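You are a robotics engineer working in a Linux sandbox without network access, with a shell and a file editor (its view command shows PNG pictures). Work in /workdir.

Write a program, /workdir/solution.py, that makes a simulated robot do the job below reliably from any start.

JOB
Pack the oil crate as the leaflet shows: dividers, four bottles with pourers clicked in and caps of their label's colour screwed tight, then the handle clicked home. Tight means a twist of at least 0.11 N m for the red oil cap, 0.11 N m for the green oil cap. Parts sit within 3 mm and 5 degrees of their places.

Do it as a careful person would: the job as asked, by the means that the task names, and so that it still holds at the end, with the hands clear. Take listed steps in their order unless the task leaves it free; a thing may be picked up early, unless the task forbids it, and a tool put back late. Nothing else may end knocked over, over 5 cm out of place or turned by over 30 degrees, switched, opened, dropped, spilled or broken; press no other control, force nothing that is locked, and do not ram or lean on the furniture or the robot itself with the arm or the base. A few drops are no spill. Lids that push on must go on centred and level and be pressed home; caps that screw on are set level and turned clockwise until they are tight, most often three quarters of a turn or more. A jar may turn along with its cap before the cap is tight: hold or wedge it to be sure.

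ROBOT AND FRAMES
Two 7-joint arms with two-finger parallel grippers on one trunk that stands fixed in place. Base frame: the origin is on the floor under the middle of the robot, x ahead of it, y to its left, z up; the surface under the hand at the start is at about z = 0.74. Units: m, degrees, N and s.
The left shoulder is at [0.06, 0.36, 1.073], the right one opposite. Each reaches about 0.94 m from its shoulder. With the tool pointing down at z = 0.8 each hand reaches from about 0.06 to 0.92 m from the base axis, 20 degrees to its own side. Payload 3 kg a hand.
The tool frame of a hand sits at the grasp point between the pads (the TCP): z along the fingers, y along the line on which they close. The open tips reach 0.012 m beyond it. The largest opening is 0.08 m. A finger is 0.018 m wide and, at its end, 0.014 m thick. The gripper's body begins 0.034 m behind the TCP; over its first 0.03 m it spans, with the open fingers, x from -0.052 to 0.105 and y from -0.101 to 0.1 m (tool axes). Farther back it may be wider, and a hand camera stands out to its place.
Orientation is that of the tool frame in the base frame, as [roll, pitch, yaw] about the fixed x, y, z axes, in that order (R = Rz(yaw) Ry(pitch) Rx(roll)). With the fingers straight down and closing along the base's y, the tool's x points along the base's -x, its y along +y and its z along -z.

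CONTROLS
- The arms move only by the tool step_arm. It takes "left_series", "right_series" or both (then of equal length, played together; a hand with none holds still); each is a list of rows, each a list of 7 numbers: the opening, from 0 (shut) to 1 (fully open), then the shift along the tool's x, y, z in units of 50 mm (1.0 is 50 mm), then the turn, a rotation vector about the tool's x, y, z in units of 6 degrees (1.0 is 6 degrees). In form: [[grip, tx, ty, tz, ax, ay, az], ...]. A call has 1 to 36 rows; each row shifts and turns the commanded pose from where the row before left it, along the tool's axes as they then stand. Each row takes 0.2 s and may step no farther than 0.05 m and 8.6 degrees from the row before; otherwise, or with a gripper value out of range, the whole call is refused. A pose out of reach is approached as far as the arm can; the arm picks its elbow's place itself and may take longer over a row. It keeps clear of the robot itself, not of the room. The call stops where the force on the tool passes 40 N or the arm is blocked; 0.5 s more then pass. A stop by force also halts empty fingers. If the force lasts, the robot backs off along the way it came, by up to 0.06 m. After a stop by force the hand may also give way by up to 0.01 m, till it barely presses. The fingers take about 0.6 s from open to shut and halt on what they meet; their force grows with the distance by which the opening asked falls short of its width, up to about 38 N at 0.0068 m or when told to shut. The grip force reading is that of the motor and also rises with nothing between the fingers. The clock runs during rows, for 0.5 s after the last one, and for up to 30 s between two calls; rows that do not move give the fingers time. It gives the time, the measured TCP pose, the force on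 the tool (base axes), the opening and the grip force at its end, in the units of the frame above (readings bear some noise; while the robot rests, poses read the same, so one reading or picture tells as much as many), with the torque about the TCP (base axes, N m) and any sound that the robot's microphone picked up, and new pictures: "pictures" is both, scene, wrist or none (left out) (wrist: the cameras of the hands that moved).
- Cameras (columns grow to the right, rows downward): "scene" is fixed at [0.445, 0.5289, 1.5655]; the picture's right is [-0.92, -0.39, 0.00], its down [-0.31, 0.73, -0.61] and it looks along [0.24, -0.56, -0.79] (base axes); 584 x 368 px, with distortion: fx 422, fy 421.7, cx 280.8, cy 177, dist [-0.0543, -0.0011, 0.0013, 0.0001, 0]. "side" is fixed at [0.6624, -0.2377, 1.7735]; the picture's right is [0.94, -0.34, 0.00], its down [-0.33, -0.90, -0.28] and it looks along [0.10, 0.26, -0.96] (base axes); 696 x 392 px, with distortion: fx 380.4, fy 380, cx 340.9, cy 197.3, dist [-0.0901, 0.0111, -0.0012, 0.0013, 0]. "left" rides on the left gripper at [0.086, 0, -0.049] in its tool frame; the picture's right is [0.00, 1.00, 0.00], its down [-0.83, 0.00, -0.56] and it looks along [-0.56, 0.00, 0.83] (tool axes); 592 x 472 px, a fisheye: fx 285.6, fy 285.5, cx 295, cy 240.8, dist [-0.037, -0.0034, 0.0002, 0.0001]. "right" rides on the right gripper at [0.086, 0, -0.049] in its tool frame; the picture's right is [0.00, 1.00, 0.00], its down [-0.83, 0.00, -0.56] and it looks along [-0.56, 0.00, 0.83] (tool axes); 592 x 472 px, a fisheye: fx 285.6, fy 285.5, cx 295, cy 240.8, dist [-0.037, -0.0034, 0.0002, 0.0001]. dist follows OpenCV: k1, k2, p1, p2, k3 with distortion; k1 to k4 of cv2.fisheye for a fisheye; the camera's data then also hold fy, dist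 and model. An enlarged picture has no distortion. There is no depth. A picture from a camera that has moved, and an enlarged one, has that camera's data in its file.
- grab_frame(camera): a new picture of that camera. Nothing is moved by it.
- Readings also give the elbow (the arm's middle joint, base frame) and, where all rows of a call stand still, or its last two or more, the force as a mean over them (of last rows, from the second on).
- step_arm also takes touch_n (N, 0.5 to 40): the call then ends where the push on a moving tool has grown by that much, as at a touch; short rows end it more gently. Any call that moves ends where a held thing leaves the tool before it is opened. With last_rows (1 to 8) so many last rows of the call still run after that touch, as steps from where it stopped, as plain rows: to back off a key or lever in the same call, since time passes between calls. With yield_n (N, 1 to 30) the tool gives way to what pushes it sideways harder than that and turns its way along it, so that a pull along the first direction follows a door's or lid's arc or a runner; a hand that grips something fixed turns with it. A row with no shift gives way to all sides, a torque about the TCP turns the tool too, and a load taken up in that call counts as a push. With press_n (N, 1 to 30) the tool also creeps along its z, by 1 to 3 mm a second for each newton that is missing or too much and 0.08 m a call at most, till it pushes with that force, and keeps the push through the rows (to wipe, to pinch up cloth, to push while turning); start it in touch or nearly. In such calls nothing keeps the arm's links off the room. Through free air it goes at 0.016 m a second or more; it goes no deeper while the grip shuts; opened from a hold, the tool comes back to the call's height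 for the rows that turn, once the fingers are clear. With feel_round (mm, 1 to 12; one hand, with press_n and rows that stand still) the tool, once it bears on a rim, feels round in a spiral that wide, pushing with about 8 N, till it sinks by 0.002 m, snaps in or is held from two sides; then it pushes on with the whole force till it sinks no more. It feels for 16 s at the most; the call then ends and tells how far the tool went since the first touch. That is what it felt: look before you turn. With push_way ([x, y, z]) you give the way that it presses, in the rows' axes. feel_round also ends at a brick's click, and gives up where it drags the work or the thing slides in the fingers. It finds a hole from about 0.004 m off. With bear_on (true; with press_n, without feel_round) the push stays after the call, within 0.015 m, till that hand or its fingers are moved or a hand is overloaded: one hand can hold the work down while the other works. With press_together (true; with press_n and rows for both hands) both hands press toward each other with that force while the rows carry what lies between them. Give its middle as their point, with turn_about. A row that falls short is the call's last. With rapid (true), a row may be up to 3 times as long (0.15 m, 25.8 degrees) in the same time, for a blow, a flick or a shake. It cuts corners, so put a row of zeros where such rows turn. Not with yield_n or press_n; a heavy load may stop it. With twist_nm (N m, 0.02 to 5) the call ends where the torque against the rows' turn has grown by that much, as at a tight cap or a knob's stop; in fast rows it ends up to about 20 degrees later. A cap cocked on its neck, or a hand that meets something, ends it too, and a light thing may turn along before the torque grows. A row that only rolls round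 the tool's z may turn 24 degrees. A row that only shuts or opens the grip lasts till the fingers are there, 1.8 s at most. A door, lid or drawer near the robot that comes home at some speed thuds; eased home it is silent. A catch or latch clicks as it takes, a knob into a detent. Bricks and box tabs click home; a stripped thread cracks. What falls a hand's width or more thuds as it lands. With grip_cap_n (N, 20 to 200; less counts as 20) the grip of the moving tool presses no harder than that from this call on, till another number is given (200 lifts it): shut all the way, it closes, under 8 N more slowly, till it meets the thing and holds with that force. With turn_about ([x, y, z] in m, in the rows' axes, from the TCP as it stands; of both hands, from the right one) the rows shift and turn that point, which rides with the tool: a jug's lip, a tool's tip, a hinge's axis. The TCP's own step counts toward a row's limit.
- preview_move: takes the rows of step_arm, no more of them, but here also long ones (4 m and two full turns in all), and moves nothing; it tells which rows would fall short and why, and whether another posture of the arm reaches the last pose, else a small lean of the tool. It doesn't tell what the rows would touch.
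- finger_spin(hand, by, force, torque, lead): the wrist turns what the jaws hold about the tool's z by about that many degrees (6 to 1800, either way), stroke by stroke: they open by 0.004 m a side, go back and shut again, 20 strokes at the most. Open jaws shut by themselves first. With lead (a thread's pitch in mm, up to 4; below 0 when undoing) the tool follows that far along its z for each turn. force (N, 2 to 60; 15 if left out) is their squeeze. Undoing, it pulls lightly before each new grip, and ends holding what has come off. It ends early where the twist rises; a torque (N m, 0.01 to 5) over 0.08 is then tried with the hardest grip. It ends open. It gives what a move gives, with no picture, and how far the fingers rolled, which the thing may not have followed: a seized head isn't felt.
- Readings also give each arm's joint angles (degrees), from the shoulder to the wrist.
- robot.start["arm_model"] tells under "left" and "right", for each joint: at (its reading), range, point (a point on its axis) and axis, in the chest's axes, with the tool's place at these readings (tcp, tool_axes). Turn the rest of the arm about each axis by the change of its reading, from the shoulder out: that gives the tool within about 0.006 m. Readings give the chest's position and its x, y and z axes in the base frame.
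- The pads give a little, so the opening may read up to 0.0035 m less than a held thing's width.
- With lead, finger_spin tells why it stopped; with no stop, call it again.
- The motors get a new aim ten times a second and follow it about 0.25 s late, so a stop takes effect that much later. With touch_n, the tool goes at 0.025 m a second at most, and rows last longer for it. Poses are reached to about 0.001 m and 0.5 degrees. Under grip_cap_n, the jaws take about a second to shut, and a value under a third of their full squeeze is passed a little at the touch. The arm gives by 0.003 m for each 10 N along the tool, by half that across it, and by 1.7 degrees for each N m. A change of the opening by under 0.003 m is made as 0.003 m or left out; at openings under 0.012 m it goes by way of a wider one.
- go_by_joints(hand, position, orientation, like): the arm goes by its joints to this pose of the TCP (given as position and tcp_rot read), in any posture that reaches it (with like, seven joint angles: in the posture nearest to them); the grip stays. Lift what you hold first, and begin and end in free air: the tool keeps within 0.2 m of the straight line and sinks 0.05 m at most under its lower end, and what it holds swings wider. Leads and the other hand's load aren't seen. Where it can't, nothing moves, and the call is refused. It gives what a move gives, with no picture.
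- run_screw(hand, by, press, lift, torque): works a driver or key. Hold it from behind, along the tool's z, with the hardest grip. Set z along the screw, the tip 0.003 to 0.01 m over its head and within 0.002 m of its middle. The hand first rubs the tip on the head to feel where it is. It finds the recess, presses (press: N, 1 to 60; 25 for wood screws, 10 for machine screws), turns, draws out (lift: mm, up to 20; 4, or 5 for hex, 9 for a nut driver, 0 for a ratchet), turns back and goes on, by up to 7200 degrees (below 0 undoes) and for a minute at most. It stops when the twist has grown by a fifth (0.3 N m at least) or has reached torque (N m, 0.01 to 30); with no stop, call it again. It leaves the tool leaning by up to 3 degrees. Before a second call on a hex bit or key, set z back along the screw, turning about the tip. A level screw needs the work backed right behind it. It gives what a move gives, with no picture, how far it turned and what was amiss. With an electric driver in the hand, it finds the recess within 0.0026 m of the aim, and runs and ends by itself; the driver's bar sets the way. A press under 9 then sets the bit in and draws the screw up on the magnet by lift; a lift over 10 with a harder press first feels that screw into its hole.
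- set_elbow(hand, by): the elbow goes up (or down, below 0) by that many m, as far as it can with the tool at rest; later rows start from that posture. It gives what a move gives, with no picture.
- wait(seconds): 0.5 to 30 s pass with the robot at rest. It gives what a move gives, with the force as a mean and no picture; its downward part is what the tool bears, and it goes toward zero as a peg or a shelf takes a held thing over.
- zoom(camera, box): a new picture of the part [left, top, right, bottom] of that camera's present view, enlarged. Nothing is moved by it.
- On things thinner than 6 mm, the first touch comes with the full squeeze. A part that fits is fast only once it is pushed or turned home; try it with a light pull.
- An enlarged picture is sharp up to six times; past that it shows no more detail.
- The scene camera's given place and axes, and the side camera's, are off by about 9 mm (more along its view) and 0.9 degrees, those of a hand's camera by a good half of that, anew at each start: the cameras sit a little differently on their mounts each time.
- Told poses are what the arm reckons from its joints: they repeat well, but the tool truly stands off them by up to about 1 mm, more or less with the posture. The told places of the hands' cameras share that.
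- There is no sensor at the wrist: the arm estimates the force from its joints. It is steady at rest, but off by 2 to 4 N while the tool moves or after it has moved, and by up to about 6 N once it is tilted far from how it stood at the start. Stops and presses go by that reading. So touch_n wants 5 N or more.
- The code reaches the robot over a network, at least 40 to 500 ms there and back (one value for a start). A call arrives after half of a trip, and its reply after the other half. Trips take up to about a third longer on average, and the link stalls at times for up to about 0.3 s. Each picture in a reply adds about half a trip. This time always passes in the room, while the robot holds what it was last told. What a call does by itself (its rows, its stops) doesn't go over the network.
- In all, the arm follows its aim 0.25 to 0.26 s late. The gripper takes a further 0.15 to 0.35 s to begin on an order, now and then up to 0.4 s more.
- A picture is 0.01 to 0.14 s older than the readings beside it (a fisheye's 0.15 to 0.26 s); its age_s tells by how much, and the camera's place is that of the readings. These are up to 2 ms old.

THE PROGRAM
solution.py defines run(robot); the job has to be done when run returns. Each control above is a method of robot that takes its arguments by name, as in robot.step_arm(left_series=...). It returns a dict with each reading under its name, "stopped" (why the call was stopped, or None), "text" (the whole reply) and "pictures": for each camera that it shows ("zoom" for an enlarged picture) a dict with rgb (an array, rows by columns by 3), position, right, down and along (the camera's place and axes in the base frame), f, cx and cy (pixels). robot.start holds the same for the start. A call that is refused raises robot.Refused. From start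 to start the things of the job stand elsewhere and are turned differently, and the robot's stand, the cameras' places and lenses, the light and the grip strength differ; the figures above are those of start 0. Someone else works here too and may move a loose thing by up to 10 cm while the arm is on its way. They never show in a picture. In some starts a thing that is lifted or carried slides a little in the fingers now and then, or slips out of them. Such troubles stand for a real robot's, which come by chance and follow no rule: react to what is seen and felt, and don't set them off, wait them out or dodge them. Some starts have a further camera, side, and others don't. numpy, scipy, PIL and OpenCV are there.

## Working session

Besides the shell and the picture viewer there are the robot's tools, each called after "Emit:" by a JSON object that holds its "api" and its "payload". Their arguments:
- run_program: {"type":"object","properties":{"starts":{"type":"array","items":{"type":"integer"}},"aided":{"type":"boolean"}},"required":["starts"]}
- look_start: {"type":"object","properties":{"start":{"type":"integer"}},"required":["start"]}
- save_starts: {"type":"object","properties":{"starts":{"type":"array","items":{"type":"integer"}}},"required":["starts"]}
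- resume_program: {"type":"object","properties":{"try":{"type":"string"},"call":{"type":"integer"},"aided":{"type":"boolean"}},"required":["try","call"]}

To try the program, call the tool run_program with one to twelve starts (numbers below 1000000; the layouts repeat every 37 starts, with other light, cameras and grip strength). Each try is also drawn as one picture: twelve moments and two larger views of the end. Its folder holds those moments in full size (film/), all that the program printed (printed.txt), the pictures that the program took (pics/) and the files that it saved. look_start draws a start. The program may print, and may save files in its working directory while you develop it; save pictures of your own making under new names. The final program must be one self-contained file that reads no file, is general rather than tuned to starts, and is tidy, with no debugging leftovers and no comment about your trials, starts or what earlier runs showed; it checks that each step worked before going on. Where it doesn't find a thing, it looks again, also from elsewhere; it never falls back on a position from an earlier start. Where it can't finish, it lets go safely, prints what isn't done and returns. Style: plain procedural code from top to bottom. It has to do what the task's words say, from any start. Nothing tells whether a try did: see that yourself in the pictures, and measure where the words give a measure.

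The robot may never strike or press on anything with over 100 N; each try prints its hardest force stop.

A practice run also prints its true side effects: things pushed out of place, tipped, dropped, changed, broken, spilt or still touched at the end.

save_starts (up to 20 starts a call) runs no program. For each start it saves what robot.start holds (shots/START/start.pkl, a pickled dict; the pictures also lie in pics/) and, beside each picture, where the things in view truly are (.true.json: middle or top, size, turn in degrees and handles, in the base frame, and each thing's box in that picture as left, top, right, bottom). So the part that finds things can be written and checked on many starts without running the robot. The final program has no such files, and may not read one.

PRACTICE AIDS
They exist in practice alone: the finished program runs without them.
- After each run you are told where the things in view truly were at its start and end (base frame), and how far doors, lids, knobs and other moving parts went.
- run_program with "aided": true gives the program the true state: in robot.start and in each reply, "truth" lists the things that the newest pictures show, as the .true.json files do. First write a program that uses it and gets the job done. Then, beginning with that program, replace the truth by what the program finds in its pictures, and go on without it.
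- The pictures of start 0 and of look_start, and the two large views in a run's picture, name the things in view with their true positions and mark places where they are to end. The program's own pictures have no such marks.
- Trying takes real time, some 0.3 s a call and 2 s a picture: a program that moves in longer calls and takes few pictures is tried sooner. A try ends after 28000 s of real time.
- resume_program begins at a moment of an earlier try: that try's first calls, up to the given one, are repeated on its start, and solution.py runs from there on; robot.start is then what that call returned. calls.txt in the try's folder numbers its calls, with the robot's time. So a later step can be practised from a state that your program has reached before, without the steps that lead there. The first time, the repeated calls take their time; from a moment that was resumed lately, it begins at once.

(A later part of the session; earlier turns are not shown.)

```bash
cd /workdir && grep -n -A70 "FORCED" runs/069_start180/log.txt | cut -c1-220 | head -90; grep -B8 "FORCED" runs/069_start180/log.txt | cut -c1-220
```

```text
263:375 1003s FORCED SLIP handle 1 row 3
264-376 1009s TROUBLE the handle slipped out of the right hand
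265-384 1030s STOCK missing [] []
266-384 1030s STATE stage 5 cpu 83
267-384 1030s TAKE right handle [0.729, -0.224, 0.895] yaw 90 lean 0 -> seat [0.69, 0.01, 0.926] yaw -6 lean 0 cost 0.2
268-386 1042s     l go_by_joints {'hand': 'left', 'position': [0.45, 0.45, 1.08], 'orientation': [180, 0, 180], 'like': [0, -25, 0, 144, 0, 62, 0]} [0.4502, 0.4503, 1.0799] [179.9, -0.1, 179.9] F [1.4, -0.8, -0.1] w 0.08
269-387 1046s   locate handle True q 0.57 n 163 moved [ 0.2  0.3 -0.1] err [ 0.6  0.9 -0.1] yaw -0.0 tilt 0.0/0
270-390 1050s     r  {'touch_n': 8} [0.7294, -0.2241, 0.8948] [-179.9, -0.1, -89.9] F [0.6, -0.1, -1.1] w 0.0291 []
271-391 1051s   width 0.0128 J r [0.8, 35.6, 12.4, 94.8, -9.1, 50.9, -73.2]
272-393 1057s   locate crate True q 0.78 n 200 moved [-1.  -0.2 -0.5] err [-0.7 -0.8 -0.5] yaw 0.2 tilt 0.0/0
273-394 1060s   locate crate True q 0.84 n 133 moved [ 0.9 -0.1 -0.1] err [ 0.2 -0.9 -0.6] yaw -0.1 tilt 0.0/0
274-395 1060s   grip handle False q 0.23 n 294 wide 0.30 change [0. 0. 0.] [0. 0. 0.] err [ 0.4  0.3 -0.1] yaw 0.2 tilt 0.1/0
275-395 1060s TROUBLE the handle can't be made out in the fingers
276-397 1072s     r  {'touch_n': 8} [0.7295, -0.2243, 0.924] [179.8, 0.2, -89.9] F [-0.1, -0.2, -0.8] w 0.0128 []
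277-400 1077s     r  {'touch_n': 6} [0.7305, -0.2241, 0.8944] [179.8, 0.2, -89.9] F [-0.8, 0.6, -1.1] w 0.0128 ['stopped in row 7 (right hand): TOUCH']
278-400 1077s   EASE handle True h -0.3 J r [0.4, 35.8, 12.9, 94.7, -9.4, 50.7, -73.2] wiggles []
279-409 1101s STOCK missing [] []
280-409 1101s STATE stage 5 cpu 91
281-409 1101s TAKE right handle [0.729, -0.224, 0.895] yaw 90 lean 0 -> seat [0.69, 0.011, 0.926] yaw -6 lean 0 cost 0.2
282-411 1110s     l go_by_joints {'hand': 'left', 'position': [0.45, 0.45, 1.08], 'orientation': [180, 0, 180], 'like': [0, -25, 0, 144, 0, 62, 0]} [0.4502, 0.4501, 1.0795] [-179.9, 0.1, 179.8] F [-0.1, 1.2, -0.1] w 0.08
283-412 1114s   locate handle True q 0.57 n 163 moved [-0.2  0.3  0. ] err [0.1 1.  0. ] yaw 0.2 tilt 0.0/0
284-415 1119s     r  {'touch_n': 8} [0.7291, -0.2237, 0.8948] [179.8, 0.0, -89.9] F [-1.3, 0.8, -1.7] w 0.0288 []
285-416 1120s   width 0.0128 J r [0.8, 35.5, 12.6, 95.0, -9.3, 50.7, -73.1]
286-418 1126s   locate crate True q 0.79 n 190 moved [ 0.1 -0.9 -0.2] err [ 0.1 -1.3 -0.2] yaw -0.5 tilt 0.0/0
287-419 1128s   locate crate True q 0.90 n 138 moved [0.3 0.5 0. ] err [ 0.4 -0.8 -0.2] yaw 0.0 tilt 0.0/0
288-420 1128s   grip handle False q 0.26 n 308 wide 0.29 change [0. 0. 0.] [0. 0. 0.] err [0.5 0.  0. ] yaw 0.4 tilt 0.1/0
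289-420 1128s TROUBLE the handle can't be made out in the fingers
290-422 1139s     r  {'touch_n': 8} [0.7297, -0.224, 0.924] [-179.9, 0.1, -89.6] F [0.0, 1.4, -1.7] w 0.0128 []
291-425 1144s     r  {'touch_n': 6} [0.73, -0.2239, 0.8949] [-179.9, 0.1, -89.6] F [-0.2, -0.5, -1.2] w 0.0128 ['stopped in row 7 (right hand): TOUCH']
292-425 1144s   EASE handle True h -0.1 J r [0.4, 35.6, 13.0, 95.1, -9.7, 50.3, -73.2] wiggles []
293-434 1169s STOCK missing [] []
294-434 1169s STATE stage 5 cpu 96
295-434 1169s TAKE right handle [0.73, -0.225, 0.895] yaw 90 lean 0 -> seat [0.69, 0.01, 0.926] yaw -6 lean 0 cost 0.2
296-436 1178s     l go_by_joints {'hand': 'left', 'position': [0.45, 0.45, 1.08], 'orientation': [180, 0, 180], 'like': [0, -25, 0, 144, 0, 62, 0]} [0.4501, 0.4494, 1.0796] [179.9, 0.0, 179.7] F [-0.3, -0.2, -0.4] w 0.08
297-437 1182s   locate handle True q 0.55 n 163 moved [-0.1  0.5 -0. ] err [-0.4  0.5 -0. ] yaw 0.6 tilt 0.0/0
298-441 1187s     r  {'touch_n': 8} [0.7296, -0.2238, 0.8952] [-180.0, 0.1, -89.3] F [-0.3, 0.9, -0.9] w 0.0291 []
299-442 1188s   width 0.0128 J r [0.6, 35.5, 12.7, 95.1, -9.4, 50.6, -73.7]
300-444 1194s   locate crate True q 0.78 n 191 moved [ 0.1 -0.9 -0.5] err [ 0.1 -1.4 -0.5] yaw -0.7 tilt 0.0/0
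301-445 1196s   locate crate True q 0.84 n 149 moved [-0.2  0.7  0.1] err [-0.  -0.7 -0.4] yaw -0.0 tilt 0.0/0
302-446 1196s   grip handle False q 0.24 n 306 wide 0.33 change [0. 0. 0.] [0. 0. 0.] err [1.  0.6 0.3] yaw 0.5 tilt 0.1/0
303-446 1196s TROUBLE the handle can't be made out in the fingers
304-448 1207s     r  {'touch_n': 8} [0.7298, -0.2237, 0.9242] [180.0, -0.2, -89.8] F [-0.1, 0.4, -0.9] w 0.0128 []
305-451 1212s     r  {'touch_n': 6} [0.7303, -0.2237, 0.8954] [-179.8, 0.2, -89.4] F [-0.6, 0.6, -0.2] w 0.0128 ['stopped in row 7 (right hand): TOUCH']
306-451 1212s   EASE handle True h 0.1 J r [0.3, 35.5, 13.1, 95.1, -9.6, 50.2, -73.5] wiggles []
307-460 1236s STOCK missing [] []
308-460 1236s STATE stage 5 cpu 101
309-460 1236s TAKE right handle [0.73, -0.225, 0.895] yaw 90 lean 0 -> seat [0.69, 0.011, 0.926] yaw -6 lean 0 cost 0.2
310-462 1246s     l go_by_joints {'hand': 'left', 'position': [0.45, 0.45, 1.08], 'orientation': [180, 0, 180], 'like': [0, -25, 0, 144, 0, 62, 0]} [0.4503, 0.4499, 1.08] [-180.0, 0.0, -179.8] F [-0.2, 1.3, -0.4] w 0.08 
311-463 1250s   locate handle True q 0.58 n 163 moved [-0.2  0.2 -0.1] err [-0.5  0.2 -0.1] yaw 0.5 tilt 0.0/0
312-466 1254s     r  {'touch_n': 8} [0.7295, -0.2249, 0.8946] [179.8, 0.0, -89.6] F [-0.4, 0.4, -0.2] w 0.0291 []
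313-467 1255s   width 0.0128 J r [0.7, 35.3, 12.5, 95.4, -9.7, 50.0, -73.2]
314-469 1261s   locate crate True q 0.80 n 190 moved [-0.2 -0.6 -0.3] err [ 0.1 -1.  -0.3] yaw -0.3 tilt 0.0/0
315-470 1263s   locate crate True q 0.89 n 150 moved [ 0.4  0.3 -0.1] err [ 0.5 -0.6 -0.4] yaw -0.0 tilt 0.0/0
316-471 1263s   grip handle False q 0.29 n 306 wide 0.30 change [0. 0. 0.] [ 0. -0.  0.] err [ 0.8 -0.6 -0.2] yaw -0.3 tilt 0.2/0
317-471 1263s TROUBLE the handle can't be made out in the fingers
318-473 1274s     r  {'touch_n': 8} [0.7289, -0.2247, 0.923] [179.9, 0.0, -89.7] F [-0.4, -0.7, -1.9] w 0.0128 []
319-476 1278s     r  {'touch_n': 6} [0.7301, -0.225, 0.9141] [179.9, -0.3, -89.3] F [0.0, 0.7, -1.4] w 0.0128 ['stopped in row 3 (right hand): TOUCH']
320-479 1286s     r  {'touch_n': 6} [0.729, -0.2237, 0.8941] [-179.9, -0.3, -89.7] F [-1.0, 0.0, -1.1] w 0.0125 ['stopped in row 6 (right hand): TOUCH']
321-479 1286s   EASE handle True h -1.1 J r [0.6, 35.5, 12.9, 95.2, -10.1, 50.4, -72.7] wiggles ['0.9142>3.6']
322-488 1311s STOCK missing [] []
323-488 1311s STATE stage 5 cpu 106
324-488 1311s TAKE right handle [0.729, -0.224, 0.895] yaw 90 lean 0 -> seat [0.69, 0.01, 0.926] yaw -6 lean 0 cost 0.2
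325-490 1320s     l go_by_joints {'hand': 'left', 'position': [0.45, 0.45, 1.08], 'orientation': [180, 0, 180], 'like': [0, -25, 0, 144, 0, 62, 0]} [0.45, 0.4497, 1.0801] [179.9, -0.1, 180.0] F [0.8, 0.4, -0.3] w 0.08 []
326-491 1324s   locate handle True q 0.59 n 164 moved [-0.2  0.2 -0.1] err [-0.7  0.7 -0.1] yaw 0.5 tilt 0.0/0
327-493 1328s     r  {'touch_n': 8} [0.7292, -0.2243, 0.8953] [-179.9, 0.1, -89.3] F [0.2, -0.3, -1.3] w 0.0291 []
328-494 1329s   width 0.0128 J r [0.5, 35.4, 12.7, 95.3, -9.5, 50.4, -73.7]
329-496 1334s   locate crate True q 0.77 n 193 moved [-0.4 -0.1 -0. ] err [-0.2 -0.7 -0. ] yaw -0.0 tilt 0.0/0
330-497 1337s   locate crate True q 0.92 n 151 moved [ 0.2 -0.2 -0.3] err [-0.  -0.9 -0.3] yaw -0.0 tilt 0.0/0
331-498 1337s   grip handle False q 0.31 n 306 wide 0.32 change [0. 0. 0.] [ 0. -0.  0.] err [0.1 0.3 0.2] yaw -0.2 tilt 0.1/0
332-498 1337s TROUBLE the handle can't be made out in the fingers
333-500 1348s     r  {'touch_n': 8} [0.7291, -0.2246, 0.9241] [-180.0, 0.2, -89.6] F [0.2, -1.1, -2.0] w 0.0128 []
370 993s   locate crate True q 0.76 n 211 moved [-0. -0. -0.] err [ 0.1 -0.9 -0.4] yaw -0.1 tilt 0.0/0
370 993s   locate green cap True q 0.82 n 140 moved [0.1 0.2 0.9] err [ 0.  -0.4  0.5] yaw 0.0 tilt 0.0/0
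370 993s   HOME green cap True [0.1 0.2 0. ] ([0.69, 0.011], 174.0)
370 993s STATE stage 5 cpu 79
370 993s TAKE right handle [0.73, -0.225, 0.895] yaw 90 lean 0 -> seat [0.69, 0.01, 0.926] yaw -6 lean 0 cost 0.2
371 996s   locate handle True q 0.58 n 165 moved [-0.4  0.4 -0.1] err [-0.5  0.6 -0.1] yaw 0.2 tilt 0.0/0
373 1000s     r  {'touch_n': 8} [0.7293, -0.2247, 0.8951] [179.8, 0.1, -89.6] F [0.2, 0.0, -1.2] w 0.0288 []
374 1002s   width 0.0128 J r [-3.3, 36.1, 17.3, 94.9, -12.8, 51.1, -71.4]
375 1003s FORCED SLIP handle 1 row 3
```

```bash
cd /workdir && cat src/i_job.py
```

```text
# ---------------------------------------------------------------- taking and putting

NOTHING = np.zeros((1, 3))


def way_back(tool):
    """A direction in which to draw back from a hold: along the fingers, and upward as far as their gap allows."""
    return (UP - tool[2, 1] * tool[:3, 1] - tool[:3, 2]) / 2


def close_on(plan, back):
    """Brings the open fingers over the last stretch to a thing, and shuts them on it."""
    hand, thing = plan.hand, plan.thing
    pick = thing.pose @ plan.hold @ plan.lean
    move_exactly(hand, shifted(pick, back))
    if feel(hand, -back, 8):
        raise Trouble(f"the hand met something on its way to the {thing.kind}")
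    set_opening(hand, 0)
    if abs(width_of(hand) - plan.width) > plan.slack:
        raise Trouble(f"the fingers didn't close well on the {thing.kind}")
    miss = inverse(tool_of(hand)) @ pick
    thing.grip = frame(miss[:3, 3] * (1, 0, 1), turn_of(miss) * (0, 1, 0)) @ inverse(plan.hold)
    thing.holder, world.held_width[hand] = hand, plan.width


def pick_up(plan):
    hand, thing = plan.hand, plan.thing
    make_way_for(hand)
    world.failed_picks.append((hand, plan.pick))
    world.opening[hand] = min(plan.width + GRIP_PLAY[family(thing)], FULL_OPENING)
    view = look(hand, *route(hand, shifted(plan.pick, 0.04 * way_back(plan.pick))))
    if thing.seat and thing.seat.done:
        check_crate(view)
    elif not locate(thing, [enlarge(view, cloud_of(thing)) if is_round(thing) else view], 0.008, 6, 0.0003):
        raise Trouble(f"the {thing.kind} isn't where it was")
    thing.origin = thing.pose
    close_on(plan, 0.028 * way_back(plan.pick))
    world.failed_picks.pop()


def pass_on(plan):
    """Holds a pinched thing out to the other hand, which takes it by its top; the empty hand then draws back."""
    giver, hand, thing = plan.passing.hand, plan.hand, plan.thing
    lift(giver, 0.025)
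    views = [look(giver, *route(giver, plan.meeting @ plan.passing.hold))]
    world.busy.add(hand)
    world.opening[hand] = plan.width + GRIP_PLAY[family(thing)]
    try:
        for back in (0.12, 0.05):
            if not measure_grip(thing, views + [look(hand, thing.pose @ plan.hold @ frame((0, 0, -back)))], "pinch"):
                raise Trouble(f"the {thing.kind} can't be made out in the fingers")
        close_on(plan, -0.028 * (thing.pose @ plan.hold)[:3, 2])
    finally:
        for empty in filter(lambda either: not held_by(either), HANDS):
            set_opening(empty, width_of(empty) + RELEASE_PLAY)
            move(empty, world.aim[empty] @ frame((0, 0, -0.08)), stride=0.02)
    make_way_for(hand)


def take(plan):
    pick_up(plan.passing or plan)
    if plan.passing:
        pass_on(plan)


def let_go(hand, thing, pose):
    """Opens the fingers around a thing that now rests at this pose, and draws back."""
    thing.holder = None
    relocate(thing, pose)
    set_opening(hand, world.held_width[hand] + RELEASE_PLAY)
    move(hand, shifted(world.aim[hand], 0.045 * way_back(world.aim[hand])), stride=0.02)


def set_down(plan):
    """Carries the held thing to a free place and stands it there, or as nearly as the hand can."""
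    hand, thing, righted = plan.hand, plan.thing, is_toppled(plan.thing)
    lift(hand, 0.025)
    view = look(hand, *route(hand, shifted(plan.put, 0.012 * UP)))
    if righted:
        lowest = min(cloud_of(thing)[:, 2].min(), apply(tool_of(hand), HAND_CORNERS)[:, 2].min() - 0.001)
        feel(hand, (level_at(plan.target[:3, 3]) + 0.0005 - lowest) * UP, 6)
        let_go(hand, thing, thing.pose)
        inspect(thing)
        return
    if family(thing) in GRIP_RANGES and measure_grip(thing, [view, enlarge(view, cloud_of(thing))]):
        move(hand, shifted(plan.target @ inverse(thing.grip), 0.008 * UP))
    feel(hand, -0.02 * UP, 6)
    let_go(hand, thing, plan.target)
    if not locate(thing, [look(hand)], 0.008, 8, 0.0003):
        raise Trouble(f"the {thing.kind} doesn't stand where it was put")


def free_places(thing, needed):
    """Poses at which a loose thing can stand clear of the points that are needed for other work, best first."""
    model = SHAPES[thing.kind]
    radius = np.linalg.norm(model.cloud[:, :2], axis=1).max() + 0.02 * is_toppled(thing)
    spots = thing.pose[:3, 3] + grid(span(0.5, 0.01), span(0.5, 0.01), [0])
    spots = spots[(room_at(spots) > radius + 0.005) & (from_shoulders(spots).min(0) < 0.78)]

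    def distance_to(points):
        return cKDTree(points[:, :2]).query(spots[:, :2])[0] - radius

    others = distance_to(np.vstack([cloud_of(other) for other in world.things if other is not thing]))
    wanted = distance_to(np.vstack([cloud_of(other) for other in world.things
                                    if family(other) in ("crate", "divider", "handle")]))
    cost = 3 * np.linalg.norm(spots - thing.pose[:3, 3], axis=1) + ramp(others, 0.04, 0.01) + ramp(wanted, 0.11, 0.04)
    cost += 2 * ramp(from_shoulders(spots).min(0), 0.72, 0.78)
    if is_toppled(thing):
        cost += 3 * ramp(others, 0.1, 0.01) + ramp(room_at(spots), 0.06, 0.03)
    cost[(others < 0.01) | (distance_to(needed[needed[:, 2] < TRAY + model.high[2] + 0.01]) < 0.018)] = np.inf
    while cost.min(initial=np.inf) < np.inf:
        best = spots[cost.argmin()]
        yield upright(*best[:2], level_at(best))
        cost[np.linalg.norm(spots - best, axis=1) < 0.035] = np.inf


def room_to_pick(plan):
    first = plan.passing or plan
    return apply(first.pick, hand_points(first.width + GRIP_PLAY[family(plan.thing)], 0.008))


def can_take(plan):
    """Asks the robot whether its arms can do a pick and the put that follows."""
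    first = plan.passing or plan
    make_way_for(first.hand)
    ways = {first.hand: route(first.hand, first.pick)}
    for step in (plan.passing, plan) if plan.passing else ():
        ways.setdefault(step.hand, []).append(plan.meeting @ step.hold)
    ways[plan.hand] += [shifted(plan.put, 0.1 * UP), plan.put]
    return all(can_reach(hand, *poses) for hand, poses in ways.items())


def park(thing, needed=NOTHING, depth=0):
    """Stands a loose thing clear of the points that are needed for other work; tells whether anything was moved."""
    for ways_to_hold in (holds, rough_holds) if is_round(thing) else (holds,):
        options = all_pick_options(thing, ways_to_hold)[:4 if is_round(thing) else 12]
        unblocked = [option for option in options if not option.blockers]
        if options and not unblocked and depth < 2:
            also_needed = np.vstack([needed, room_to_pick(options[0])])
            if any(park(other, also_needed, depth + 1) for other in options[0].blockers):
                return True
        for place in free_places(thing, needed) if unblocked else ():
            plan = plan_move(unblocked, turned_alike(place, 20))
            if plan and not plan.blockers and can_take(plan):
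                take(plan)
                set_down(plan)
                return True
    return False


def clear_way(plan, needed=NOTHING):
    """Parks one of the things that stand in the way of a plan; tells whether it could."""
    needed = np.vstack([needed, room_to_pick(plan), apply(plan.put, hand_points(plan.width + RELEASE_PLAY, 0.008))])
    return any(park(thing, needed) for thing in sorted(plan.blockers, key=lambda thing: -SHAPES[thing.kind].high[2]))


def slide_clear(thing):
    """Does one step toward sliding a fallen part to where it can be pinched; tells whether it could."""
    plan = plan_slide(thing)
    if not plan or plan.blockers:
        return plan and clear_way(plan, plan.swept)
    hand = plan.hand
    make_way_for(hand)
    world.failed_picks.append((hand, plan.pick))
    world.opening[hand] = 0
    if not locate(thing, [look(hand, *route(hand, shifted(plan.pick, 0.04 * UP)))], 0.008, 6, 0.0003):
        raise Trouble(f"the {thing.kind} isn't where it was")
    feel(hand, -0.055 * UP, 6)
    play({hand: still(hand, 2) + rows_through(hand, [shifted(world.aim[hand], plan.way)], 0.005)}, press_n=8)
    thing.pose = plan.end.pose
    look_over_table()
    return True


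# ---------------------------------------------------------------- getting ready

LONGEST_DRAW = 0.045
CRATE_FOOTPRINT = np.vstack([grid(span(0.06, 0.01), span(0.06, 0.01), [0]),
                             grid([-0.071, 0.071], span(0.015, 0.015), [0])])


def stand_up_toppled():
    """Does one step toward standing up the small parts that lie; tells whether a step was done."""
    return any(park(thing) for thing in world.things if is_toppled(thing))


def draw_tray_closer():
    """If the far divider is out of reach, draws its tray a little closer by the near one; tells whether it did."""
    dividers = [thing for thing in loose_things() if thing.kind == "divider"]
    if len(dividers) < 2 or world.tray_drawn:
        return False
    near, far = sorted(dividers, key=lambda thing: thing.pose[0, 3])
    toward = heading(180 + wrap(yaw_of(near.pose) + 90, 180))
    picks = [far.pose @ way.hold @ way.lean for way in holds(far) if way.cost < 2.3]
    way = next((way for way in np.arange(0, LONGEST_DRAW, 0.002) for pick in picks
                if spare_reach("left", shifted(pick, way * toward)) > 0.006), LONGEST_DRAW)
    if way < 0.003:
        return False
    way = min(way + 0.01, LONGEST_DRAW)
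    plan = plan_move(all_pick_options(near), [shifted(near.pose, way * toward)], [far])
    if not plan:
        return False
    tray = min(world.trays, key=lambda tray: apart(tray, near.pose))
    swept = apply(shifted(tray, way * toward), grid(*[span(half, 0.005) for half in TRAY_HALF + 0.01], [0]))
    swept = swept[off_tray(swept) > 0]
    plan.blockers |= {thing for thing in world.things if can_park(thing) and off_tray(middle_of(thing)) > 0
                      and cKDTree(swept[:, :2]).query(cloud_of(thing)[:, :2])[0].min() < 0.004}
    if plan.blockers:
        return clear_way(plan, swept)
    take(plan)
    world.tray_drawn = True
    world.stands = [(shifted(pose, way * toward) if apart(pose, near.pose) < 0.1 else pose, *size)
                    for pose, *size in world.stands]
    move(plan.hand, plan.put, stride=0.002)
    let_go(plan.hand, near, plan.target)
    for thing in world.things:
        if thing is not near and (abs(apply(inverse(tray), middle_of(thing))[:2]) < TRAY_HALF).all():
            thing.pose = shifted(thing.pose, way * toward)
    look_over_table()
    return True


def farther_shoulder(places):
    return from_shoulders(places).max(0)


def gaps_to_crate(pose):
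    """How far each loose thing would be from the crate at this pose."""
    local = apply(inverse(pose), [middle_of(thing) for thing in loose_things()])
    return (abs(local[:, :2]) - (0.07, 0.06)).max(1) - [1.2 * SHAPES[thing.kind].high[1] for thing in loose_things()]


def bring_crate_closer():
    """Does one step toward standing the crate where both hands reach all of it; tells whether one was needed."""
    crate = world.crate
    now = farther_shoulder(crate.pose[:3, 3])
    if now < 0.75 or any(seat.part and seat.kind != "divider" for seat in world.seats):
        return False
    places = crate.pose[:3, 3] + grid(span(0.25, 0.01), span(0.25, 0.01), [0])
    places = places[(room_at(places) > 0.06) & (off_tray(places) > 0) & (farther_shoulder(places) < now - 0.015)]
    choices = []
    for place in places:
        for turn in span(45, 15):
            target = upright(*place[:2], TABLE, yaw_of(crate.pose) + turn)
            room = room_at(apply(target, CRATE_FOOTPRINT)).min()
            if room > 0.005:
                gaps = gaps_to_crate(target)
                cost = 120 * max(0, farther_shoulder(place) - 0.73) + abs(turn) / 60 + ramp(room, 0.02, 0.005)
                cost += 2 * apart(target, crate.pose) + (2 * (gaps < 0.01) + ramp(gaps, 0.035, 0.01)).sum()
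                choices.append((cost, target, {thing for thing, gap in zip(loose_things(), gaps) if gap < 0.01}))
    options = all_pick_options(crate)
    for cost, target, in_the_way in sorted(choices, key=lambda choice: choice[0])[:20]:
        plan = plan_move(options, [target], in_the_way)
        if plan and all(map(can_park, in_the_way)) and cost < 120 * (now - 0.73):
            plan.blockers |= in_the_way
            if plan.blockers:
                return clear_way(plan, apply(target, CRATE_FOOTPRINT))
            take(plan)
            set_down(plan)
            return True
    return False


def cost_of_drag(way):
    """How badly the crate would stand after a straight drag; infinite if something is in its way."""
    poses = [shifted(world.crate.pose, part * way) for part in np.linspace(0, 1, 5)]
    rooms = np.array([room_at(apply(pose, CRATE_FOOTPRINT)).min() for pose in poses])
    gaps = np.array([gaps_to_crate(pose) for pose in poses])
    if (rooms < min(rooms[0], 0.005)).any() or rooms[-1] == 0 or (gaps < gaps[0].clip(max=0.008)).any():
        return np.inf
    too_far = max(0, farther_shoulder(poses[-1][:3, 3]) - 0.75)
    return 120 * too_far + 5 * ramp(gaps[-1], 0.06, 0).sum() + 10 * np.linalg.norm(way)


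def drag_crate():
    """Drags the loaded crate by an uncapped bottle, into reach and away from loose parts; tells whether it could."""
    packed = [thing for thing in world.things if thing not in loose_things()]
    bottles = [seat.below.below.part for seat in world.seats if "cap" in seat.kind and not seat.part]
    options = {bottle: all_pick_options(bottle) for bottle in bottles if bottle}
    ways = sorted(grid(span(0.12, 0.01), span(0.12, 0.01), [0]), key=cost_of_drag)
    for way in [way for way in ways[:30] if cost_of_drag(way) < cost_of_drag(0 * way) - 1]:
        plans = [plan_move([option for option in own if abs(option.pick[:3, 1] @ way) > 0.8 * np.linalg.norm(way)],
                           [shifted(bottle.pose, way)], packed) for bottle, own in options.items()]
        plans = [plan for plan in plans if plan and not plan.blockers]
        if plans:
            plan = min(plans, key=lambda plan: plan.cost - 1000 * way @ (plan.pick - world.crate.pose)[:3, 3])
            take(plan)
            plan.thing.holder = None
            move(plan.hand, shifted(world.aim[plan.hand], way), stride=0.004)
            let_go(plan.hand, world.crate, shifted(world.crate.pose, way))
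            look_over_table()
            return True
    return False


# ---------------------------------------------------------------- packing

# For each family: how far above its seat it begins to go in, from how much higher the seat is looked at,
# how far above the seat it may come to rest before it is made fast, and how often it is tried.
ENTRY = {"divider": 0.058, "bottle": 0.058, "pourer": 0.008, "cap": 0.0145, "handle": 0.024}
LOOK_FROM = {"divider": 0.02, "bottle": 0.015, "pourer": 0.022, "cap": 0.036, "handle": 0.015}
RESTS_WITHIN = {"divider": 0.003, "bottle": 0.004, "pourer": 0.005, "cap": 0.0115, "handle": 0.007}
ATTEMPTS = {"divider": 4, "bottle": 4, "pourer": 6, "cap": 8, "handle": 4}

# Where the attempts aim, in the tool's axes, from the measured place.
FEELING_ROUND = np.array([(0, 0), (1.2, 0), (-1.2, 0), (0, 0), (0, 1), (0, -1), (2.4, 0), (-2.4, 0)]) / 1000

# A part that has gone in this deep is let go and looked at: it may have slid in the fingers and be home already.
SURELY_IN = 0.036

# In N m: well above the 0.11 that counts as tight.
CAP_TWIST = 0.28


def make_seats():
    """Where each part belongs, in the order of the leaflet: in the crate's axes, or in those of the part below."""
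    def seat(kind, pose, stage, below=None):
        return SimpleNamespace(kind=kind, pose=pose, stage=stage, below=below, part=None, done=False)

    seats = [seat("divider", upright(0, 0, 0.008), 0),
             seat("divider", upright(0, 0, 0.064, 90) @ frame(turn=(180, 0, 0)), 1)]
    for x in (-0.02725, 0.02725):
        for y, colour in ((-0.02725, "green"), (0.02725, "red")):
            bottle = seat(colour + " bottle", upright(x, y, 0.008), 2)
            pourer = seat("pourer", upright(0, 0, 0.12), 3, bottle)
            seats += [bottle, pourer, seat(colour + " cap", upright(0, 0, -0.004), 4, pourer)]
    return sorted(seats + [seat("handle", upright(0, 0, 0.036), 5)], key=lambda seat: seat.stage)


def plan_packing(seats):
    """The cheapest way to fill one of the seats, or to go on with a part that is in its seat but not yet fast."""
    plans = []
    for thing in world.things:
        fitting = [seat for seat in seats
                   if seat.kind == thing.kind and (seat.part is thing or not (seat.part or thing.seat))]
        for hand in HANDS if fitting and not is_toppled(thing) else ():
            options = pick_options(hand, thing)
            for seat in fitting:
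                beneath = [parent_of(seat), parent_of(seat.below)] if seat.below else []
                plan = plan_move(options, turned_alike(seat_pose(seat), 15 if is_round(thing) else 180), beneath)
                if plan:
                    plan.seat, plan.turn = seat, inverse(seat_pose(seat)) @ plan.target
                    plans.append(plan)
    return min(plans, key=lambda plan: plan.cost + 0.5 * (plan.hand not in world.busy), default=None)


def aim_of(plan):
    """The tool pose that brings the held part to its seat, as both were last measured."""
    return seat_pose(plan.seat) @ plan.turn @ inverse(plan.thing.grip)


def measure_both(plan, view):
    """Measures the held part and its seat in the same pictures, so that the camera's errors cancel."""
    thing, parent = plan.thing, parent_of(plan.seat)
    check_crate(view)
    if family(thing) not in GRIP_RANGES:
        return
    views = [view, enlarge(view, np.vstack([cloud_of(thing), cloud_in(plan.seat)]))]
    if not measure_grip(thing, views):
        raise Trouble(f"the {thing.kind} can't be made out in the fingers")
    if parent is not world.crate:
        relocate(parent, shifted(parent.pose, seat_pose(parent.seat)[:3, 3] - parent.pose[:3, 3]))
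        locate(parent, views, 0.0025, 2, 0.0001)


def height_over(hand, goal):
    return tool_of(hand)[2, 3] - goal[2, 3]


def nudge_down(hand, goal, height):
    """Pushes lightly toward a height over the goal, and wiggles if resisted; tells whether the tool got there."""
    play({hand: rows_through(hand, [shifted(goal, height * UP)], 0.003)})
    if is_held_up(hand):
        wiggle(hand)
    return not is_held_up(hand)


def push_down(hand, goal, rests_within):
    """Feels down toward the goal, with a wiggle where the part sticks; tells whether it got there."""
    for _ in range(6):
        feel(hand, -(height_over(hand, goal) + 0.008) * UP, 6)
        if height_over(hand, goal) < rests_within:
            return True
        if not nudge_down(hand, goal, height_over(hand, goal) - 0.003):
            break
    return False


def ease_in(hand, goal, entry, rests_within):
    """Lowers the held part into a narrow place; tells whether it went all the way."""
    if family(held_by(hand)) == "cap":
        feel(hand, -(height_over(hand, goal) + 0.002) * UP, 6)
        return height_over(hand, goal) < rests_within
    if feel(hand, (entry + 0.004 - height_over(hand, goal)) * UP, 8):
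        return False
    return (all(nudge_down(hand, goal, max(entry - depth, rests_within)) for depth in (0.003, 0.006))
            and push_down(hand, goal, rests_within))


def lower_into_seat(plan):
    hand, kind = plan.hand, family(plan.thing)
    over = (ENTRY[kind] + LOOK_FROM[kind]) * UP
    packed = np.vstack([cloud_of(thing) for thing in world.things if thing.seat or thing is world.crate])
    lift(hand, 0.025)
    clear = shifted(aim_of(plan), (packed[:, 2].max() + 0.03 - cloud_in(plan.seat)[:, 2].min()) * UP)
    check_crate(look(hand, *route(hand, within_reach(hand, clear))))
    for aside in FEELING_ROUND[:ATTEMPTS[kind]]:
        measure_both(plan, look(hand, *route_down(hand, shifted(aim_of(plan), over))))
        goal = aim_of(plan) @ frame((*aside, 0))
        move_exactly(hand, shifted(goal, over))
        if ease_in(hand, goal, ENTRY[kind], RESTS_WITHIN[kind]) or height_over(hand, goal) < ENTRY[kind] - SURELY_IN:
            return
        move(hand, shifted(goal, over), stride=0.02)
    raise Trouble(f"the {plan.thing.kind} won't go in")


def click_home(hand):
    """Presses the held part into its seat; tells whether it was heard to click."""
    return any("snap" in play({hand: still(hand, 10)}, press_n=30)["text"] for _ in range(2))


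def twists_hard(hand, turn):
    """Turns the gripped cap slowly, bearing down on it so that the crate stays put; tells whether the twist rose."""
    reply = play({hand: still(hand, 3) + turning(hand, 3, turn // 3)}, press_n=20, twist_nm=CAP_TWIST)
    return "torque" in (reply["stopped"] or "")


def screw_tight(hand):
    """Runs the held cap down its three turns of thread; tells whether it was found tight twice at one angle.

    The bottle turns along till it wedges in its cell, so it is turned back toward the middle of that play.
    """
    x, y, _ = world.aim[hand][:3, 3]
    play({hand: turning(hand, 7, 4)}, press_n=5)
    held_by(hand).holder = None
    call("finger_spin", hand=hand, by=930, torque=CAP_TWIST, lead=3)
    for _ in range(5):
        place = vec(x, y, tool_of(hand)[2, 3])
        set_opening(hand, GRIP_WIDTH["cap"] + RELEASE_PLAY)
        move(hand, tool_pose(place, middle_yaw(hand, place) + 50))
        set_opening(hand, 0)
        if twists_hard(hand, 99):
            play({hand: turning(hand, -1.5, 2)})
            if twists_hard(hand, 12):
                play({hand: turning(hand, -0.9, 2)})
                return True
    return False


def is_home(hand, seat):
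    """Looks at a part that was just let go; tells whether it sits right in its seat."""
    view = look(hand)
    if family(seat.part) == "divider":
        place, (yaw, _) = world.aim[hand][:3, 3] + 0.045 * UP, angles_of(hand, world.aim[hand])
        across = tool_pose(place, yaw + np.copysign(70, middle_yaw(hand, place) - yaw))
        views = [view, look(hand, *route(hand, across))]
    else:
        views = [view, enlarge(view, cloud_of(seat.part))]
    if family(seat.part) == "cap":
        about_cap = frame(tool_of(hand)[:3, 3])
        ranges, spreads = (0.003, 0.003, 0, 0, 0, 24), (0.003, 0.003, 0.0005, 0, 0, 4)
        relocate(world.crate, fit_pose(world.crate, [view], ranges, spreads, about_cap)[0])
    if not (locate(world.crate, [view], 0.006, 4, 0.001) and locate(seat.part, views, 0.004, 4, 0.003)):
        raise Trouble(f"the {seat.kind} isn't seen in its place")
    miss = middle_of(seat.part) - apply(seat_pose(seat), SHAPES[seat.kind].middle)
    if np.linalg.norm(miss[:2]) > 0.005 or miss[2] > 0.003:
        return False
    relocate(seat.part, shifted(seat.part.pose, -miss[2] * UP))
    return True


def pack(plan):
    hand, thing, seat = plan.hand, plan.thing, plan.seat
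    again = seat.part is thing
    take(plan)
    if not again:
        lower_into_seat(plan)
        thing.seat, seat.part = seat, thing
    if family(thing) == "cap":
        fast = tilt_of(tool_of(hand)) > 178.5 and screw_tight(hand)
    elif family(thing) in ("pourer", "handle"):
        fast = click_home(hand) or again
    else:
        fast = not again or push_down(hand, aim_of(plan), RESTS_WITHIN[family(thing)])
    height = 0 if fast else max(0, height_over(hand, aim_of(plan)))
    let_go(hand, thing, shifted(seat_pose(seat) @ plan.turn, height * UP))
    seat.done = is_home(hand, seat) and fast
    if again and not seat.done:
        raise Trouble(f"the {thing.kind} isn't fast in its place")


def make_packable(thing):
    """Does one step toward bringing a loose part to where it can be taken for packing; tells whether it could."""
    if has_fallen(thing):
        return can_park(thing) and park(thing) or slide_clear(thing)
    return can_park(thing) and not is_toppled(thing) and not all_pick_options(thing) and park(thing)


def work_on(seats):
    """Does the next thing that brings one of these seats closer to being done."""
    if stand_up_toppled() or draw_tray_closer() or bring_crate_closer():
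        return
    plan = plan_packing([seat for seat in seats if seat.part] or seats)
    if plan and not plan.blockers:
        pack(plan)
    elif not (plan and clear_way(plan) or any(map(make_packable, world.things)) or drag_crate()):
        raise Trouble(f"no way is found to pack a {seats[0].kind}")


def put_back(thing):
    """Returns a held thing to where it was taken; if it was turned upright since, it is stood on a free place."""
    hand, around = thing.holder, obstacles()
    rest = resting(thing.kind, (180 * (thing.grip[2, 2] > 0), 0, 0))
    targets = [thing.origin]
    if tilt_of(thing.origin @ inverse(thing.grip)) < 180 - STEEPEST_LEAN:
        targets = [target @ rest for place in free_places(thing, NOTHING) for target in turned_alike(place, 30)]
    costs = [rate(hand, target @ inverse(thing.grip), world.held_width[hand], around)[0] for target in targets]
    target = targets[np.argmin(np.round(costs))]
    goal, entry = target @ inverse(thing.grip), STANDS[thing.kind][1] - 0.005 if thing.kind in STANDS else 0.002
    make_way_for(hand)
    move(hand, *route(hand, shifted(goal, (entry + 0.03) * UP)))
    ease_in(hand, goal, entry, 0.002)
    let_go(hand, thing, target)


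def free_hands():
    for hand in HANDS:
        if held_by(hand):
            put_back(held_by(hand))
        elif world.opening[hand] == 0:
            set_opening(hand, width_of(hand) + RELEASE_PLAY)


def clear_hands():
    for hand in HANDS:
        send_home(hand)


# ---------------------------------------------------------------- the whole job

MOST_STEPS = 90
MOST_TROUBLES = 10


def begin(robot):
    world.robot, world.reading = robot, dict(robot.start)
    world.aim = {hand: tool_of(hand) for hand in HANDS}
    world.mount = {hand: NOMINAL_MOUNT for hand in HANDS}
    world.wood = {hand: np.zeros(3, np.float32) for hand in HANDS}
    world.opening = {hand: FULL_OPENING for hand in HANDS}
    world.held_width, world.busy = {}, set()
    world.things, world.trays, world.stands, world.crate = [], [], [], None
    world.fixtures, world.tray_drawn, world.failed_picks, world.dropped = NOTHING, False, [], []
    world.seats = make_seats()


def run(robot):
    begin(robot)
    must_look, troubles = True, 0
    for _ in range(MOST_STEPS):
        if not open_seats() or troubles == MOST_TROUBLES:
            break
        try:
            if must_look:
                free_hands()
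                look_over_table()
            must_look = False
            work_on(open_seats())
        except (Trouble, robot.Refused) as trouble:
            print(f"Trouble: {trouble}.")
            must_look, troubles = True, troubles + 1
    for last_step in (free_hands, free_hands, clear_hands):
        try:
            last_step()
        except (Trouble, robot.Refused) as trouble:
            print(f"Trouble: {trouble}.")
    undone = [seat.kind for seat in world.seats if not seat.done]
    print("Not done: " + ", ".join(undone) + "." if undone else "The crate is packed.")
```

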